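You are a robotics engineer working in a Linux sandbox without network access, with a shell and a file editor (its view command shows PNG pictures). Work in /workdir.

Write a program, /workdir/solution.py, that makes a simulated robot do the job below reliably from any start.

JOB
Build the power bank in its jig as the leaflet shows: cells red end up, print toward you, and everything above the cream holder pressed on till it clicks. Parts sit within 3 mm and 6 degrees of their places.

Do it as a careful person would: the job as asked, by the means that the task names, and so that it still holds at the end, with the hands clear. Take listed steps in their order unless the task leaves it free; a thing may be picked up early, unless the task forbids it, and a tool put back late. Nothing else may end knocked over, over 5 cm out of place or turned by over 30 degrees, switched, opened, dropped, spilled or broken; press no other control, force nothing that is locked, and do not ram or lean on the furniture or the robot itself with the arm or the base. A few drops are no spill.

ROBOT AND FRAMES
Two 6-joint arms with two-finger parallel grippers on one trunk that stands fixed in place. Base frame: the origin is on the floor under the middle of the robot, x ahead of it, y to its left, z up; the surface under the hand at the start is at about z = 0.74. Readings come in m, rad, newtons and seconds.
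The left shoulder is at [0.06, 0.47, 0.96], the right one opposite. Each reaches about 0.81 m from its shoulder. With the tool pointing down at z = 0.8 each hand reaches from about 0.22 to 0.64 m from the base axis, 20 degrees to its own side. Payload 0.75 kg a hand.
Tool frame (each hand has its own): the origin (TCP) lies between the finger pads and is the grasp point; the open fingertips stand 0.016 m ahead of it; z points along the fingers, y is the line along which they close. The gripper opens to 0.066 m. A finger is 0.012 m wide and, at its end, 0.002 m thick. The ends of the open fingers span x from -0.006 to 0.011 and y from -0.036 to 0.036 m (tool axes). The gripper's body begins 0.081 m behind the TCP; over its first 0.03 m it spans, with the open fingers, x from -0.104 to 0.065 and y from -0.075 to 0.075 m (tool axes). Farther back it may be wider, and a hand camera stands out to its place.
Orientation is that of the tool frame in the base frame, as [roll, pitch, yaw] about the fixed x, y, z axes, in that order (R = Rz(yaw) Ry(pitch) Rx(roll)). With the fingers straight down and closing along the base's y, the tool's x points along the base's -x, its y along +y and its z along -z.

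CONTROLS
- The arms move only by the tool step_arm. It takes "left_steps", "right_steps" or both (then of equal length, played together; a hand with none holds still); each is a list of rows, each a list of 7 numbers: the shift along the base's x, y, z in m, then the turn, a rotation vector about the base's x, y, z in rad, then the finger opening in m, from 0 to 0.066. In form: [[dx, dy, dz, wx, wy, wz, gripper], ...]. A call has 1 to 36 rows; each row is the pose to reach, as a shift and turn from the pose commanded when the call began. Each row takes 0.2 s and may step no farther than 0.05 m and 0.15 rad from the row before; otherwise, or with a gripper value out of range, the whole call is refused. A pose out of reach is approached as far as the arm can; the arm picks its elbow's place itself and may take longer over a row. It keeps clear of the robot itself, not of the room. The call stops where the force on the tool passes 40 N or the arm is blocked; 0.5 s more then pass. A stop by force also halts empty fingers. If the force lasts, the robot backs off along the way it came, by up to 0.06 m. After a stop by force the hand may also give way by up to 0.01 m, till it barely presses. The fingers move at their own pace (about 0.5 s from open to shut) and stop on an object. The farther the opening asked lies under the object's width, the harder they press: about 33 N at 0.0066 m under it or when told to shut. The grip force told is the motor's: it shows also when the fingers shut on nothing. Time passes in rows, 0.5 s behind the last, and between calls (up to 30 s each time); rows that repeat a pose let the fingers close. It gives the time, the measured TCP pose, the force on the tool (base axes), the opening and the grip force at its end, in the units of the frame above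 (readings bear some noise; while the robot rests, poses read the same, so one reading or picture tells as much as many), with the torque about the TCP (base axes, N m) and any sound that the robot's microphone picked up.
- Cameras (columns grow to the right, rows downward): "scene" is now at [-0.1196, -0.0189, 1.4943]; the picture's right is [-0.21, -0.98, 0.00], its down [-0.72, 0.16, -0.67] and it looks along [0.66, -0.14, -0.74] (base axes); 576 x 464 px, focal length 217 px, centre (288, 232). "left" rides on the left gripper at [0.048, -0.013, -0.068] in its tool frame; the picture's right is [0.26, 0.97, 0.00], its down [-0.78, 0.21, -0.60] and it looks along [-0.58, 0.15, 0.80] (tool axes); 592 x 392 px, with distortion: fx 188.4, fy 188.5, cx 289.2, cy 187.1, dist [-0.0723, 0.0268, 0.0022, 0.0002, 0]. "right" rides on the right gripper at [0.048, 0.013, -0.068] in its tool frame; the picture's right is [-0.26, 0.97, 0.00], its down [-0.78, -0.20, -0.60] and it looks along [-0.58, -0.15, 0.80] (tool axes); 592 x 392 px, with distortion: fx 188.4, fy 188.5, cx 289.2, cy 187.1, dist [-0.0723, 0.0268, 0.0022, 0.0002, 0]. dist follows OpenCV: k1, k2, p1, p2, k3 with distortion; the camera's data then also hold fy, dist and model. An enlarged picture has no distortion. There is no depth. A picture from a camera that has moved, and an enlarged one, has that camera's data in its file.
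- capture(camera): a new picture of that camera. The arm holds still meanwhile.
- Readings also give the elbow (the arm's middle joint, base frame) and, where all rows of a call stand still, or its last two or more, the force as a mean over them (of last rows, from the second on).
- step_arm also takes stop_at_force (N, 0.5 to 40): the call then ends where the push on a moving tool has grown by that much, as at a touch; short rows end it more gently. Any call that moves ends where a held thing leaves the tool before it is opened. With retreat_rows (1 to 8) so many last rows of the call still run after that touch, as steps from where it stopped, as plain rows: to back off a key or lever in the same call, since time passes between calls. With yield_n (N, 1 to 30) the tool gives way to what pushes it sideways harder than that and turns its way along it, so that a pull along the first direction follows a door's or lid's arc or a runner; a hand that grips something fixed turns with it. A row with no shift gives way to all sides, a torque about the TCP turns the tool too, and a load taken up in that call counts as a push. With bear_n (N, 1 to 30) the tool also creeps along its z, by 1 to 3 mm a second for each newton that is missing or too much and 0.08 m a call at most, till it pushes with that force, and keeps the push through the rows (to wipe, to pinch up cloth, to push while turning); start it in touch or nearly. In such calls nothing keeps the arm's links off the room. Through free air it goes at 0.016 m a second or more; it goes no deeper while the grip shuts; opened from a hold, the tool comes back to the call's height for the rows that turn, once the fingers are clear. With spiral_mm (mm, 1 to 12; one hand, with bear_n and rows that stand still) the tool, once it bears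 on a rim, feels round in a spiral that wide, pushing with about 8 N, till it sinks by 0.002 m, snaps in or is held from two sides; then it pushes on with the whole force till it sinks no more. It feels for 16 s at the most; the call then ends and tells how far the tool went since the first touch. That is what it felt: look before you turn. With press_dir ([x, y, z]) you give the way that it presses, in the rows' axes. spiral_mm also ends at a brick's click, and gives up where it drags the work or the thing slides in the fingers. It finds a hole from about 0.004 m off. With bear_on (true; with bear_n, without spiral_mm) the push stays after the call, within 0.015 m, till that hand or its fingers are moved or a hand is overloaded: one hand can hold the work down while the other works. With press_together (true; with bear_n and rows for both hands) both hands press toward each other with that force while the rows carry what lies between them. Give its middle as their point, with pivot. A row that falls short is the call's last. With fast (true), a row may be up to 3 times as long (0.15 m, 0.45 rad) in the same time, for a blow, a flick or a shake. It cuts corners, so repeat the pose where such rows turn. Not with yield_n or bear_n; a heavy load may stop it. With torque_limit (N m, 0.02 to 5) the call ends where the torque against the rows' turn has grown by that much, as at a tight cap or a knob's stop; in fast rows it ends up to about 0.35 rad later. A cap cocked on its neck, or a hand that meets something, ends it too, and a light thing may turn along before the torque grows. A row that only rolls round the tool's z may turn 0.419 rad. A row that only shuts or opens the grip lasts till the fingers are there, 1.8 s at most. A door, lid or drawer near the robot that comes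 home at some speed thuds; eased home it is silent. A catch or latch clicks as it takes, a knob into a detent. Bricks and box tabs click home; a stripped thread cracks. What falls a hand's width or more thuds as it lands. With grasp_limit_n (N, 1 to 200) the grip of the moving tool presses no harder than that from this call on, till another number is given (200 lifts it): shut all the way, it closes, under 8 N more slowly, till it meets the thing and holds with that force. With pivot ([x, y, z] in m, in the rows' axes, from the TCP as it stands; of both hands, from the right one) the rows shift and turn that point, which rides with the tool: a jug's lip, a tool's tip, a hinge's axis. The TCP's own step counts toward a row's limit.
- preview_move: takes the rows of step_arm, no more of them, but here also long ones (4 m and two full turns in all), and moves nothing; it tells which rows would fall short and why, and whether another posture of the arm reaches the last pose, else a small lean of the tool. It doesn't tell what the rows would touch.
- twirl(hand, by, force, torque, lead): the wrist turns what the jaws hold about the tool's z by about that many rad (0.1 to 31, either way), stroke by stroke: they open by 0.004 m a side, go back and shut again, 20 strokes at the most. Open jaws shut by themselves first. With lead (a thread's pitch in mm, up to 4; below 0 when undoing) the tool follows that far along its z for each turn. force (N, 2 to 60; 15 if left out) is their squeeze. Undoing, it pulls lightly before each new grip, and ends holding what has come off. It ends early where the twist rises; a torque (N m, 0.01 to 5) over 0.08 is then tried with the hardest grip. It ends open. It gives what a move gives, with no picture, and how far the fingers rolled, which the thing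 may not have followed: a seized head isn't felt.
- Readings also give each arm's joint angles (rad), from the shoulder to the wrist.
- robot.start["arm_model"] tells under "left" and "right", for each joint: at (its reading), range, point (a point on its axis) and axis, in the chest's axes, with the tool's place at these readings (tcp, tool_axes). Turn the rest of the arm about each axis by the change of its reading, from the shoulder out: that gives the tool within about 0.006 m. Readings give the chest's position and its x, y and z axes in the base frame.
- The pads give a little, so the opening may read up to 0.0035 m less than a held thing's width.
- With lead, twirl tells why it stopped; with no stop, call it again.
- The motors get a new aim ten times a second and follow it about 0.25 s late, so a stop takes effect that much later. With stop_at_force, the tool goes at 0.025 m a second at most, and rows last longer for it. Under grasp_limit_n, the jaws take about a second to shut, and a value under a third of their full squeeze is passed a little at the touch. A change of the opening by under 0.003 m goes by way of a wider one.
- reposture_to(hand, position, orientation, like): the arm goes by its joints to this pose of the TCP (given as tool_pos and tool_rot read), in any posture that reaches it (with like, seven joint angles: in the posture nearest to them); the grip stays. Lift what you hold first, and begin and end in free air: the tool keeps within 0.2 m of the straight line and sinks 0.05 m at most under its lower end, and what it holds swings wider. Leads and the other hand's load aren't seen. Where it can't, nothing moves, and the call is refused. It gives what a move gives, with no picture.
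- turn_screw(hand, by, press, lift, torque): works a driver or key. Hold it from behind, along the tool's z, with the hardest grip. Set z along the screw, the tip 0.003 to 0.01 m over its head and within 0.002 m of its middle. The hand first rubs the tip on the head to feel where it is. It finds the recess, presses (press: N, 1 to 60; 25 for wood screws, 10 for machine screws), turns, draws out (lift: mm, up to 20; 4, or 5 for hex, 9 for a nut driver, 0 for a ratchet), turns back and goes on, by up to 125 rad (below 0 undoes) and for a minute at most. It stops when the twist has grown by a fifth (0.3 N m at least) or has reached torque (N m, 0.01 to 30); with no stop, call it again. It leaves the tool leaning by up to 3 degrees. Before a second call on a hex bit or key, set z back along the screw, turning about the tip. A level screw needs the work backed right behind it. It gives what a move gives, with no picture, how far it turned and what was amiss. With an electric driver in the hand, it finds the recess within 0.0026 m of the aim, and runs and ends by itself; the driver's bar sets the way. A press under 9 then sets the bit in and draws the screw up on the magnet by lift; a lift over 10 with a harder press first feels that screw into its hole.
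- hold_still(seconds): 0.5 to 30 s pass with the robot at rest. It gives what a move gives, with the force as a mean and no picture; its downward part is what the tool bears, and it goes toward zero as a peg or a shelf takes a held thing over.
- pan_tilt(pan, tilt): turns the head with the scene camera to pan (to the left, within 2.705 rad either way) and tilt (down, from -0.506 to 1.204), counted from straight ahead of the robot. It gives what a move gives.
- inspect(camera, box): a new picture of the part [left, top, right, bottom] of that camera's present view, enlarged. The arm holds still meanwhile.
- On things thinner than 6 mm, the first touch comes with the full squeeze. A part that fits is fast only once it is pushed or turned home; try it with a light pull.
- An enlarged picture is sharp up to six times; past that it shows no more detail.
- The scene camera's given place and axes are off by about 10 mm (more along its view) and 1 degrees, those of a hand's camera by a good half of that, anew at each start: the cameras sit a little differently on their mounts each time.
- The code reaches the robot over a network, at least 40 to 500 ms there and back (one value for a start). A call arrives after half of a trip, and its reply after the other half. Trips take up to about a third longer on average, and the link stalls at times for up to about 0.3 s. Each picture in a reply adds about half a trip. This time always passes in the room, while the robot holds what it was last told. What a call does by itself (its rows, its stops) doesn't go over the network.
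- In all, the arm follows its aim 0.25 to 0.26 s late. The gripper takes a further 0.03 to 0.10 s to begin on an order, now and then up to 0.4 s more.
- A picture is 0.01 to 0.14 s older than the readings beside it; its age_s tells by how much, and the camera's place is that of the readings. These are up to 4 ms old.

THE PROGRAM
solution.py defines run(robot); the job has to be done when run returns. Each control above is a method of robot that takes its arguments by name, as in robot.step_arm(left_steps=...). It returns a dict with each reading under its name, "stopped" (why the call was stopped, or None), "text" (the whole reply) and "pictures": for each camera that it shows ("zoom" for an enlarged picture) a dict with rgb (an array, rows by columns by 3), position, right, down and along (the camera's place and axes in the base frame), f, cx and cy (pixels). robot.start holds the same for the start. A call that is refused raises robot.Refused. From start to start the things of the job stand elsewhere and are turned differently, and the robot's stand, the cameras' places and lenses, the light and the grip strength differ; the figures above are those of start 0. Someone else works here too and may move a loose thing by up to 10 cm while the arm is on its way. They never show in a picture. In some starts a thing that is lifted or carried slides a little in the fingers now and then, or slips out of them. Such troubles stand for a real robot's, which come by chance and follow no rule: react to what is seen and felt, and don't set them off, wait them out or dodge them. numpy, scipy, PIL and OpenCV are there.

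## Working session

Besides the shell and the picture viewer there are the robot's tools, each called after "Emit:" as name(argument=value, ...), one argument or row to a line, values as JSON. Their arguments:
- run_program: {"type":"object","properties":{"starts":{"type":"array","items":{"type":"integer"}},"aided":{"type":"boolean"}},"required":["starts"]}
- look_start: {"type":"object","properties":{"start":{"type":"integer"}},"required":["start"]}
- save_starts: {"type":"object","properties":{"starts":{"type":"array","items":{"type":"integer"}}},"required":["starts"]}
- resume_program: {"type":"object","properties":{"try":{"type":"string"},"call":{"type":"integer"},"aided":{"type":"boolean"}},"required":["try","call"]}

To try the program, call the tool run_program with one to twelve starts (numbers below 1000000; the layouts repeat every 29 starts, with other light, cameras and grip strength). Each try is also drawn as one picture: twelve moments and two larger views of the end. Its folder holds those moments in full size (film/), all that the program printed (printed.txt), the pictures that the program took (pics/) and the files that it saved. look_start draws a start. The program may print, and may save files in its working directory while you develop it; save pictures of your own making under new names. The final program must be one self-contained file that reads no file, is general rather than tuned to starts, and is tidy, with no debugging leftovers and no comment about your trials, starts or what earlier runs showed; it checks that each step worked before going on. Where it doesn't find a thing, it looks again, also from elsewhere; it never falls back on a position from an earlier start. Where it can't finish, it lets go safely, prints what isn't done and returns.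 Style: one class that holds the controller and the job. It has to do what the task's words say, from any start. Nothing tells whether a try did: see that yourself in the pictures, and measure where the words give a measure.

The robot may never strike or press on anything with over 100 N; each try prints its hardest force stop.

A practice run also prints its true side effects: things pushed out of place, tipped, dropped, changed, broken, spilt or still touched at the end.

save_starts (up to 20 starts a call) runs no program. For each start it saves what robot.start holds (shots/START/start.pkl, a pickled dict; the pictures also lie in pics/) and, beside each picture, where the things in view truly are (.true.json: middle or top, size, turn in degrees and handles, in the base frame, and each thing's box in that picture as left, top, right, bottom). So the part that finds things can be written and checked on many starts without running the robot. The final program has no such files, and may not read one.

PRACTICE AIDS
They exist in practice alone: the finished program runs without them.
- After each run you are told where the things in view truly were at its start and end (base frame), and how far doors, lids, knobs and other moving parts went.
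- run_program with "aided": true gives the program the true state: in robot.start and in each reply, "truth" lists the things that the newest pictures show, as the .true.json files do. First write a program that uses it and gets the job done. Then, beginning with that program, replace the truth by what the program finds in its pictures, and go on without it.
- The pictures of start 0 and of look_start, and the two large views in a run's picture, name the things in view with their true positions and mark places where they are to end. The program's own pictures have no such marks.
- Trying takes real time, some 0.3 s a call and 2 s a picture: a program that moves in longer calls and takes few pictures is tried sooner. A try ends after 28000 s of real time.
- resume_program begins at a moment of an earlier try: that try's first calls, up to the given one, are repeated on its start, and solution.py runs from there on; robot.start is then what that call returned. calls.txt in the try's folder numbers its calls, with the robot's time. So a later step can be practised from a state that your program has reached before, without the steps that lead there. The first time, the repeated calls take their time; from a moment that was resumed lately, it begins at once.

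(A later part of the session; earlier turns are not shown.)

Emit:
run_program(
  starts=[0],
)

```text
start 0: the program ran to its end; ended at 95 s after 114 calls; force stops 0; side effects: none; picture: runs/011_start0/film.png
truly, at the start (base frame, m): teal battery cell middle [0.448, 0.295, 0.78], turned 90.0 degrees; teal battery cell middle [0.448, 0.243, 0.78], turned 130.0 degrees; teal battery cell middle [0.448, 0.191, 0.78], turned 170.0 degrees; teal battery cell middle [0.374, 0.163, 0.772], turned 9.0 degrees; teal battery cell middle [0.546, 0.315, 0.78], turned -15.0 degrees; teal battery cell middle [0.513, 0.243, 0.78], turned -70.0 degrees; teal battery cell middle [0.513, 0.191, 0.78], turned -30.0 degrees; teal battery cell middle [0.513, 0.139, 0.78], turned 10.0 degrees; cream cell holder middle [0.653, 0.305, 0.762], turned 123.0 degrees; red contact rail middle [0.599, 0.088, 0.76], turned -146.0 degrees; red contact rail middle [0.41, 0.046, 0.754], turned 97.0 degrees; green charge board middle [0.5, 0.022, 0.76], turned -90.0 degrees; white charge display middle [0.501, -0.138, 0.756], turned 88.0 degrees; grey case shell middle [0.594, -0.244, 0.792], turned 44.0 degrees; black case lid middle [0.376, -0.318, 0.755], turned 83.0 degrees; orange button cap middle [0.453, -0.2, 0.755], turned -141.0 degrees
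truly, at the end (base frame, m): teal battery cell middle [0.448, 0.295, 0.78], turned 90.0 degrees; teal battery cell middle [0.448, 0.243, 0.78], turned 130.0 degrees; teal battery cell middle [0.448, 0.191, 0.78], turned 170.0 degrees; teal battery cell middle [0.374, 0.163, 0.772], turned 9.0 degrees; teal battery cell middle [0.546, 0.315, 0.78], turned -15.0 degrees; teal battery cell middle [0.513, 0.243, 0.78], turned -70.0 degrees; teal battery cell middle [0.513, 0.191, 0.78], turned -30.0 degrees; teal battery cell middle [0.513, 0.139, 0.78], turned 10.0 degrees; cream cell holder middle [0.653, 0.305, 0.762], turned 123.0 degrees; red contact rail middle [0.599, 0.088, 0.76], turned -146.0 degrees; red contact rail middle [0.41, 0.046, 0.754], turned 97.0 degrees; green charge board middle [0.5, 0.022, 0.76], turned -90.0 degrees; white charge display middle [0.501, -0.138, 0.756], turned 88.0 degrees; grey case shell middle [0.594, -0.244, 0.792], turned 44.0 degrees; black case lid middle [0.376, -0.318, 0.755], turned 83.0 degrees; orange button cap middle [0.453, -0.2, 0.755], turned -141.0 degrees
10.6  -1.2   0.3   0.   -0. ] tau [ 0.16  0.11 -0.26  0.11 -0.26  0.06]
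j2     c [0. 0. 0. 0. 0. 0.] q [ -3.1 -10.7  -0.8   0.2   1.4  -0.1] tau [-0.1  -0.49 -1.3   0.02 -0.63  0.06]
sh1    c [ 0. 14.  0.  0.  0.  0.] q [ -2.6 -10.9   2.1  -3.5  -3.6  -0. ] tau [-0.07 -1.3  -1.13  0.   -0.22 -0.02]
sh1    c [0. 0. 0. 0. 0. 0.] q [ -2.5 -10.4   2.3  -3.4   3.3   0.1] tau [ 0.16  0.13 -0.39 -0.01 -0.32 -0.01]
sh1    c [ 0. 14.  0.  0.  0.  0.] q [-3.2 -7.7  3.  -4.7  0.9 -0. ] tau [-0.43 -0.16  0.5  -0.16  0.37 -0.04]
sh1    c [0. 0. 0. 0. 0. 0.] q [-2.9 -7.2  2.8  0.4  3.6  0.1] tau [ 0.13  0.63  0.38  0.13 -0.05  0.09]
sh5    c [ 0. 14.  0.  0.  0.  0.] q [-2.7 -6.8  2.4 -1.7  1.2 -0. ] tau [-0.11 -0.33  0.51 -0.04  0.43 -0.04]
sh5    c [0. 0. 0. 0. 0. 0.] q [-3.3 -7.   2.6 -1.9  5.5 -0. ] tau [0.   0.63 0.81 0.04 0.25 0.01]
sh5    c [ 0. 14.  0.  0.  0.  0.] q [-2.5 -7.1  2.9 -3.4 -3.4  0.1] tau [ 0.03 -0.83 -0.62 -0.07 -0.   -0.02]
sh5    c [0. 0. 0. 0. 0. 0.] q [-2.7 -7.1  3.  -3.4  1.6  0.1] tau [-0.45  0.17 -0.62 -0.13 -0.42  0.01]
hold   c [0. 0. 0. 0. 0. 0.] q [-2.7 -7.1  3.  -3.4  1.6  0.1] tau [ 0.01  0.2  -0.99  0.02 -0.66 -0.03]
hold   c [0. 0. 0. 0. 0. 0.] q [-2.7 -7.7  3.6 -3.4  1.   0.1] tau [-0.09  0.11 -1.04 -0.05 -0.68 -0.04]
hold   c [0. 0. 0. 0. 0. 0.] q [-2.6 -7.8  3.7 -3.4  1.1  0.1] tau [-0.01  0.25 -0.89  0.04 -0.64  0.01]
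j1     c [0. 4. 0. 0. 0. 0.] q [-2.6 -7.8  3.7 -3.5 -1.8  0.1] tau [ 0.07  0.05 -0.76  0.   -0.59 -0.01]
j1     c [0. 8. 0. 0. 0. 0.] q [-2.6 -8.   4.  -3.5 -1.6  0.1] tau [-0.25 -0.2  -0.53 -0.11 -0.2   0.01]
j1     c [ 0. 12.  0.  0.  0.  0.] q [-2.8 -7.3  3.7 -4.7  2.9  0. ] tau [ 0.3  -0.71  0.03  0.12  0.29 -0.01]
j1     c [ 0. 16.  0.  0.  0.  0.] q [-2.5 -4.7  4.  -3.6 -2.2 -0. ] tau [-0.14 -0.42  0.16 -0.02  0.23  0.05]
j1     c [ 0. 20.  0.  0.  0.  0.] q [-2.9 -0.6  3.9 -1.6  0.2  0. ] tau [-0.04 -0.49  0.21  0.04  0.36  0.04]
j1     c [ 0. 24.  0.  0.  0.  0.] q [-2.9  3.8  3.8 -3.4 -2.1 -1.7] tau [-0.35  0.08  0.86 -0.08  0.53 -0.02]
j1     c [ 0. 28.  0.  0.  0.  0.] q [-2.9 10.5  3.9  0.5  8.1 -1.8] tau [-0.25 -0.04  1.89 -0.01  1.23  0.07]
j1     c [ 0. 32.  0.  0.  0.  0.] q [-3.1 13.2  3.4  0.4  4.9 -1.8] tau [-0.01 -0.3   1.02  0.06  0.86  0.05]
j1     c [ 0. 36.  0.  0.  0.  0.] q [-3.1 16.8  3.6  0.1  1.3 -2. ] tau [ 0.22  0.28  1.3   0.13  0.72 -0.01]
j1     c [ 0. 40.  0.  0.  0.  0.] q [-3.3 19.8  2.3 -1.8  1.7 -1.9] tau [ 0.03 -0.66 -0.21  0.04  0.15 -0.02]
calls 114 pics 0 real 110 s cpu 1
```

```bash
cd /workdir/runs/011_start0; sed 's/  */ /g' printed.txt | head -96
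```

```text
[ -3.273 -27.36 -4.648 -1.33 -0.056 -3.058]
j4 c [0. 0. 0. 0. 2. 0.] q [ 0. -0.2 0.3 0. 0.2 0. ] tau [ 0.57 0.38 -2.13 0.2 -1.5 0.07]
j4 c [0. 0. 0. 0. 4. 0.] q [-0.2 -0.7 3. -0.2 -2.4 -0.2] tau [ 0.15 -0.08 -2.54 0.06 -1.62 0.07]
j4 c [0. 0. 0. 0. 6. 0.] q [-0.5 -0.8 3.2 -4.4 6.8 -1.8] tau [ 0.32 0.94 -0.38 0.22 -0.68 0.08]
j4 c [0. 0. 0. 0. 8. 0.] q [-0.6 -1.1 3.3 -4.5 7. -1.8] tau [ 0.07 0.42 -1.21 0.01 -0.96 -0.02]
j4 c [ 0. 0. 0. 0. 10. 0.] q [-0.6 -1.1 3.3 -4.5 7. -1.8] tau [-0.05 0.53 -0.88 0.02 -0.8 0.02]
j4 c [ 0. 0. 0. 0. 12. 0.] q [-1.3 -1.8 3.9 2.2 13.9 -6.8] tau [ 0.12 1.16 0.34 0.1 -0.26 0.09]
j4 c [ 0. 0. 0. 0. 10. 0.] q [-1.4 -1.9 3.6 2.2 14.7 -6.8] tau [0.52 0.71 0.63 0.22 0.09 0.02]
j4 c [0. 0. 0. 0. 8. 0.] q [-1.5 -2.2 3.5 2.1 14.8 -6.8] tau [ 0.21 0.26 -0.26 0.08 -0.32 0.04]
j4 c [0. 0. 0. 0. 6. 0.] q [-1.4 -2. 2.7 -1.8 5.4 -6.9] tau [-0.12 0.24 -1.93 -0.03 -1.32 0.02]
j4 c [0. 0. 0. 0. 4. 0.] q [-1.5 -2.7 3.5 -1.9 4.9 -6.9] tau [ 0.26 0.73 -0.44 0.12 -0.58 -0. ]
j4 c [0. 0. 0. 0. 2. 0.] q [-2. -2.8 3.3 -1.4 4.8 -7. ] tau [ 0.09 0.33 -1.13 0.1 -0.93 0.04]
j4 c [0. 0. 0. 0. 0. 0.] q [-2. -3. 3.3 -1.4 4.9 -7. ] tau [ 0.29 0.33 -0.52 0.13 -0.47 -0. ]
j4 c [ 0. 0. 0. 0. -2. 0.] q [-2.1 -2.9 3.3 0.8 0.8 -8.7] tau [ 0.44 0.64 -0.68 0.14 -0.64 0.04]
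j4 c [ 0. 0. 0. 0. -4. 0.] q [-2.6 -2.9 3.1 2.4 -0.3 -8.9] tau [-0.22 0.33 0.15 -0.04 0.04 0.06]
j4 c [ 0. 0. 0. 0. -6. 0.] q [-2.8 -3.2 3.1 2.3 -0.5 -8.9] tau [ 0.39 0.52 0.11 0.18 -0.11 0.06]
j4 c [ 0. 0. 0. 0. -4. 0.] q [-2.6 -2.9 2.3 2.4 0.2 -8.9] tau [0. 0.47 0.28 0.01 0.03 0.05]
j4 c [ 0. 0. 0. 0. -2. 0.] q [-2.7 -3.1 2.2 2.2 0. -8.9] tau [ 0.31 0.31 -0.95 0.12 -0.7 0.06]
j4 c [0. 0. 0. 0. 0. 0.] q [-2.7 -3.2 2.1 2.2 0.1 -8.9] tau [-0.12 0.47 -0.8 -0.06 -0.65 0.01]
j5 c [0. 0. 0. 0. 0. 4.] q [-2.1 -3.4 2.2 -1.3 0.2 -4.9] tau [ 0.13 0.83 -0.18 0.01 -0.46 -0.06]
j5 c [0. 0. 0. 0. 0. 8.] q [-2.1 -3.6 2.1 -1.3 0.3 -4.9] tau [ 0.23 0.54 -0.64 0. -0.64 -0.11]
j5 c [ 0. 0. 0. 0. 0. 12.] q [-2.1 -3.8 2.1 -1.3 0.3 -4.9] tau [-0.17 0.46 -0.24 -0.06 -0.36 -0.05]
j5 c [ 0. 0. 0. 0. 0. 16.] q [-2.4 -3.9 2. -4.4 0.3 10.1] tau [-0.09 0.54 -0.27 -0.07 -0.4 -0.06]
j5 c [ 0. 0. 0. 0. 0. 20.] q [-2.2 -4.1 2.4 -1.4 1.6 10.1] tau [-0.19 1.04 0.1 -0.21 -0.38 -0.11]
j5 c [ 0. 0. 0. 0. 0. 24.] q [-2.2 -4.3 2.4 -1.4 1.7 10.1] tau [ 0.17 0.68 -0.02 -0.04 -0.31 -0.08]
j5 c [ 0. 0. 0. 0. 0. 20.] q [-2.9 -4.1 1.8 -1.5 7.2 10.1] tau [ 0.21 0.98 1.28 -0.03 0.45 -0.12]
j5 c [ 0. 0. 0. 0. 0. 16.] q [-2.9 -4.5 1.7 -1.5 7.3 10.1] tau [ 0.37 0.98 1.12 -0.02 0.3 -0.12]
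j5 c [ 0. 0. 0. 0. 0. 12.] q [-2.9 -4.7 1.7 -1.5 7.4 10.1] tau [0.13 1.19 0.91 0.15 0.09 0.04]
j5 c [0. 0. 0. 0. 0. 8.] q [-2.8 -5.1 1.9 -1.5 7. 10.1] tau [ 0.01 0.66 0.22 0.06 -0.16 0.05]
j5 c [0. 0. 0. 0. 0. 4.] q [-2.9 -5.2 1.7 -1.7 6.9 5.1] tau [ 0.46 0.7 0.13 0.2 -0.25 0.08]
j5 c [0. 0. 0. 0. 0. 0.] q [-2.3 -5.1 1.6 -1.3 6.8 0.3] tau [ 0.16 0.27 -0.24 0.13 -0.21 0.09]
j5 c [ 0. 0. 0. 0. 0. -4.] q [-2.4 -5. 1.5 -1.4 6.7 0.1] tau [ 0.21 0.75 0.17 0.2 -0.1 0.11]
j5 c [ 0. 0. 0. 0. 0. -8.] q [-2.3 -5.1 1.3 -1.2 6.6 -4.7] tau [-0.16 0.78 0.28 0.03 -0.03 0.09]
j5 c [ 0. 0. 0. 0. 0. -12.] q [-2.4 -5.3 1.2 -1.4 6.5 -8.9] tau [-0. 0.61 -0. 0.1 -0.16 0.12]
j5 c [ 0. 0. 0. 0. 0. -8.] q [ -2.5 -5.5 1.2 -1.2 6.6 -10.7] tau [ 0.07 0.88 0.32 0.08 -0.06 0.08]
j5 c [ 0. 0. 0. 0. 0. -4.] q [ -2.5 -5.5 1.1 -1.2 4.5 -10.7] tau [ 0.43 0.38 -0.15 0.22 -0.18 0.05]
j5 c [0. 0. 0. 0. 0. 0.] q [-3.1 -5.8 1.2 -3.7 -0.2 -4.1] tau [-0.19 -0.28 -1.76 -0.16 -1.01 -0.1 ]
j3 c [0. 0. 0. 3. 0. 0.] q [-2.9 -5.9 1.6 2.3 0. -4. ] tau [ 0.4 -0.11 -1.32 0.13 -0.83 0.03]
j3 c [0. 0. 0. 6. 0. 0.] q [-2.9 -5.9 1.6 2.3 0. -4. ] tau [ 0.04 -0.35 -1.25 0.06 -0.66 0.1 ]
j3 c [0. 0. 0. 9. 0. 0.] q [-3.4 -5.9 1.7 9. 1. -4.1] tau [ 0.39 0.55 -0.84 0.12 -0.81 0.02]
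j3 c [ 0. 0. 0. 12. 0. 0.] q [-3.4 -5.9 1.7 9. 1. -4.1] tau [-0.22 -0.11 -1.5 -0.11 -0.99 0.01]
j3 c [ 0. 0. 0. 15. 0. 0.] q [-2.9 -6.3 1.8 14.4 1.4 -3.9] tau [ 0.13 0.49 -0.81 0.09 -0.79 0.08]
j3 c [ 0. 0. 0. 18. 0. 0.] q [-3. -6.4 1.9 14.4 1.5 -3.9] tau [ 0.01 0.43 -0.48 -0.02 -0.53 0.01]
j3 c [ 0. 0. 0. 15. 0. 0.] q [-3. -6.7 2.3 14.4 1.1 -3.9] tau [-0.11 0.47 -0.39 -0.04 -0.5 0.04]
j3 c [ 0. 0. 0. 12. 0. 0.] q [-3. -6.9 2.3 14.4 1.2 -3.9] tau [ 0.12 0.2 -0.55 0.05 -0.47 0.03]
j3 c [0. 0. 0. 9. 0. 0.] q [-3.4 -6.8 1.9 16.2 2.9 -4.9] tau [ 0.4 0.76 0.17 0.14 -0.24 0.03]
j3 c [0. 0. 0. 6. 0. 0.] q [-3.1 -7.5 2.6 2.2 3.6 -2. ] tau [-0.02 -0.17 -1.11 -0.08 -0.64 -0.05]
j3 c [0. 0. 0. 3. 0. 0.] q [-2.8 -7.6 2.3 2.3 3.4 -2. ] tau [ 0.04 -0.01 -0.69 -0.05 -0.41 -0.02]
j3 c [0. 0. 0. 0. 0. 0.] q [-2.6 -7.6 2.3 2.4 3.4 -2. ] tau [ 0.12 0.6 -0.66 0.04 -0.62 0.05]
j3 c [ 0. 0. 0. -3. 0. 0.] q [-2.8 -7.8 2.3 3.2 3.5 -2.1] tau [ 0.25 0.78 -0.11 0.08 -0.31 0.02]
j3 c [ 0. 0. 0. -6. 0. 0.] q [-3.2 -8. 2.6 -4.8 5.8 -5. ] tau [-0.32 0.06 -0.27 -0.11 -0.15 -0.03]
j3 c [ 0. 0. 0. -9. 0. 0.] q [-3.1 -7.8 2.5 -6.9 1.7 -4.1] tau [-0.21 0.22 -0.71 -0.09 -0.59 0.02]
j3 c [ 0. 0. 0. -6. 0. 0.] q [-3.1 -7.8 2.5 -6.9 1.7 -4.1] tau [ 0.04 0.58 -0.53 0. -0.6 -0.01]
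j3 c [ 0. 0. 0. -3. 0. 0.] q [-3.3 -7.7 1.9 -6.9 3.1 -5. ] tau [ 0.33 0.29 0.27 0.09 -0. -0.04]
j3 c [0. 0. 0. 0. 0. 0.] q [-3.1 -8. 2. -1.7 5.3 -4.8] tau [-0.1 0.2 -0.09 -0.04 -0.19 0.04]
j0 c [2. 0. 0. 0. 0. 0.] q [-3. -8.1 1.8 -1.6 5.3 -4.8] tau [ 0. -0.24 -0.43 -0.04 -0.21 0.02]
j0 c [4. 0. 0. 0. 0. 0.] q [-3. -8.1 1.8 -1.6 5.3 -4.8] tau [-0.11 -0.06 -0.39 -0.08 -0.2 -0.03]
j0 c [6. 0. 0. 0. 0. 0.] q [-2. -8.4 1.9 -1.3 5.5 -4.9] tau [-0.12 0.45 0.92 -0.08 0.46 -0.07]
j0 c [8. 0. 0. 0. 0. 0.] q [-2. -8.4 1.9 -1.3 5.5 -4.9] tau [-0.38 0.41 -0.12 -0.19 -0.18 -0.05]
j0 c [10. 0. 0. 0. 0. 0.] q [ 2.3 -8.2 1.8 -3.7 1.3 -3.8] tau [-0.74 -0.03 -1.61 -0.19 -0.98 0.06]
j0 c [12. 0. 0. 0. 0. 0.] q [ 4.6 -7.8 1.5 -3.5 1. -4. ] tau [-0.6 -0.02 -1.55 -0.27 -0.98 -0.06]
j0 c [10. 0. 0. 0. 0. 0.] q [ 4.6 -8.4 2.2 -3.5 0.9 -4. ] tau [ 0.39 0. -1.06 0.15 -0.68 0.01]
j0 c [8. 0. 0. 0. 0. 0.] q [ 4.6 -8.4 2.2 -3.5 0.9 -4. ] tau [-0.04 -0.31 -1.49 -0.03 -0.84 0.02]
j0 c [6. 0. 0. 0. 0. 0.] q [ 4.8 -8.5 2.3 -3.5 1. -4. ] tau [-0.02 -0.02 -1.57 0.03 -0.95 0.08]
j0 c [4. 0. 0. 0. 0. 0.] q [ 4.8 -9.2 3.5 0.7 -0.2 -3.8] tau [ 0.43 0.32 -0.84 0.1 -0.68 -0.01]
j0 c [2. 0. 0. 0. 0. 0.] q [ 2.4 -9.2 3.4 1.9 -2.4 -4.1] tau [ 0.56 0.12 -1.31 0.13 -0.86 -0.01]
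j0 c [0. 0. 0. 0. 0. 0.] q [ 0.1 -10.2 3.9 1.9 -1.5 -4.1] tau [ 0.7 0.17 -0.69 0.26 -0.6 0.06]
j0 c [-2. 0. 0. 0. 0. 0.] q [ -1.8 -10.2 4.2 3. -1.3 -5. ] tau [ 0.62 0.44 -0.77 0.25 -0.76 0.04]
j0 c [-4. 0. 0. 0. 0. 0.] q [-2.6 -9.9 3.8 3.3 0.1 -5.1] tau [0.33 0.26 0.35 0.14 0.07 0.06]
j0 c [-6. 0. 0. 0. 0. 0.] q [-2.6 -9.7 3.9 -3.5 3. -4.9] tau [-0.16 0.3 -0.04 -0.07 -0.19 -0.06]
j0 c [-4. 0. 0. 0. 0. 0.] q [-2.9 -9.8 4.1 -3.6 3.4 -4. ] tau [-0.12 0.61 0.79 -0.08 0.26 -0.09]
j0 c [-2. 0. 0. 0. 0. 0.] q [ -3.1 -10. 4.1 -3.8 3.5 -0.1] tau [-0.27 0.42 0.87 -0.13 0.39 -0.07]
j0 c [0. 0. 0. 0. 0. 0.] q [ -2.6 -10. 3.8 -4.7 1.2 -0.1] tau [-0.18 0.21 -0.99 -0.06 -0.68 -0.02]
j2 c [0. 0. 4. 0. 0. 0.] q [ -2.6 -10.1 4. -4.7 3.4 -0.1] tau [-0.18 0.33 0.51 -0.06 0.16 0.02]
j2 c [0. 0. 8. 0. 0. 0.] q [-2.7 -9.5 5. -4.6 0.5 -0.1] tau [ 0.38 -0.88 -1.95 0.06 -0.92 -0.01]
j2 c [ 0. 0. 12. 0. 0. 0.] q [-2.7 -9.1 10.5 -4.7 -2.3 0.1] tau [-0.42 -0.7 -1.47 -0.26 -0.7 -0.04]
j2 c [ 0. 0. 16. 0. 0. 0.] q [ -2.9 -10. 17.6 -4.7 -3.8 0. ] tau [ 0.37 -0.75 -1.23 0.07 -0.6 0. ]
j2 c [ 0. 0. 20. 0. 0. 0.] q [-2.5 -9.9 18.2 -3.7 1.5 -0.1] tau [ 0.42 -0.13 -0.85 0.05 -0.58 -0.05]
j2 c [ 0. 0. 24. 0. 0. 0.] q [-2.7 -9.8 22.8 -3.6 0.1 -0. ] tau [ 0.24 -0.38 -1.7 0.02 -0.97 -0.02]
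j2 c [ 0. 0. 20. 0. 0. 0.] q [-2.7 -9.8 23.7 -3.7 3.8 -0. ] tau [ 0.11 0.45 0.7 0.03 0.24 -0.01]
j2 c [ 0. 0. 16. 0. 0. 0.] q [-2.9 -9.8 23.3 -3.7 3.4 -0. ] tau [-0.28 0.19 0.48 -0.04 0.31 0.03]
j2 c [ 0. 0. 12. 0. 0. 0.] q [ -3. -10.6 23.3 -1.8 0.7 0. ] tau [0.23 0.74 0.84 0.1 0.35 0.05]
j2 c [0. 0. 8. 0. 0. 0.] q [ -2.9 -10.3 20. -1.7 1.4 0. ] tau [0.09 0.86 1.42 0.06 0.58 0.04]
j2 c [0. 0. 4. 0. 0. 0.] q [ -2.8 -10.3 14.3 -1.8 5.7 -0.1] tau [0.05 0.83 2.09 0.1 1.06 0.08]
j2 c [0. 0. 0. 0. 0. 0.] q [ -3. -10.3 9.3 0.2 5.4 -0.1] tau [0.27 0.91 1.89 0.17 0.96 0.05]
j2 c [ 0. 0. -4. 0. 0. 0.] q [ -3.4 -10.1 5.2 1.9 6.5 -0.1] tau [-0.25 1.08 2.16 -0.07 0.99 0.02]
j2 c [ 0. 0. -8. 0. 0. 0.] q [-3.2 -9.9 1.5 -3.8 -0. -0. ] tau [-0.23 0.94 0.97 -0.08 0.35 -0.06]
j2 c [ 0. 0. -12. 0. 0. 0.] q [ -3. -10.3 -1.2 -3.7 0. -0. ] tau [-0.03 0.78 1.93 0.04 0.97 -0.02]
j2 c [ 0. 0. -8. 0. 0. 0.] q [ -2.8 -10.6 -1.4 -3.7 0. -0. ] tau [-0.14 0.03 0.08 -0.06 0.06 -0.04]
j2 c [ 0. 0. -4. 0. 0. 0.] q [ -2.9 -10.6 -1.2 0.3 0. -0. ] tau [ 0.16 0.11 -0.26 0.11 -0.26 0.06]
j2 c [0. 0. 0. 0. 0. 0.] q [ -3.1 -10.7 -0.8 0.2 1.4 -0.1] tau [-0.1 -0.49 -1.3 0.02 -0.63 0.06]
sh1 c [ 0. 14. 0. 0. 0. 0.] q [ -2.6 -10.9 2.1 -3.5 -3.6 -0. ] tau [-0.07 -1.3 -1.13 0. -0.22 -0.02]
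sh1 c [0. 0. 0. 0. 0. 0.] q [ -2.5 -10.4 2.3 -3.4 3.3 0.1] tau [ 0.16 0.13 -0.39 -0.01 -0.32 -0.01]
sh1 c [ 0. 14. 0. 0. 0. 0.] q [-3.2 -7.7 3. -4.7 0.9 -0. ] tau [-0.43 -0.16 0.5 -0.16 0.37 -0.04]
sh1 c [0. 0. 0. 0. 0. 0.] q [-2.9 -7.2 2.8 0.4 3.6 0.1] tau [ 0.13 0.63 0.38 0.13 -0.05 0.09]
sh5 c [ 0. 14. 0. 0. 0. 0.] q [-2.7 -6.8 2.4 -1.7 1.2 -0. ] tau [-0.11 -0.33 0.51 -0.04 0.43 -0.04]
```

```bash
cd /workdir; ls; ls src dev runs; wc -l src/*
```

```text
dev
mos.py
pics
runs
shots
solution.py
src
start0
t1.py
dev:
_sol.py
an.py
an2.py
base_ps.pkl
cal.pkl
d1.py
d2.py
d3.py
e1.py
e2.py
e3.py
f1.py
f2.py
fing.pkl
geo.py
kin.py
m1.py
m2.py
m3.py
m4.py
m5.py
m6.py
old
pm.py
r7.pkl
rec.py
sol.py
station.py
station_P.pkl
t2.py
t3.py
t4.py
t5.py
t6.py
tile.py
util.py
x1.py
x2.py

runs:
002_start1
003_start0
004_start1
004_start2
004_start3
004_start4
004_start5
004_start6
004_start7
004_start8
004_start9
006_start0
007_start0
008_start0
008_start2
008_start7
009_start0
010_start0
011_start0

src:
a_pose.py
b_shapes.py
build.py
c_vision.py
d_arm.py
e_parts.py
f_job.py
   78 src/a_pose.py
  134 src/b_shapes.py
    5 src/build.py
  196 src/c_vision.py
  116 src/d_arm.py
   49 src/e_parts.py
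  250 src/f_job.py
  828 total
```

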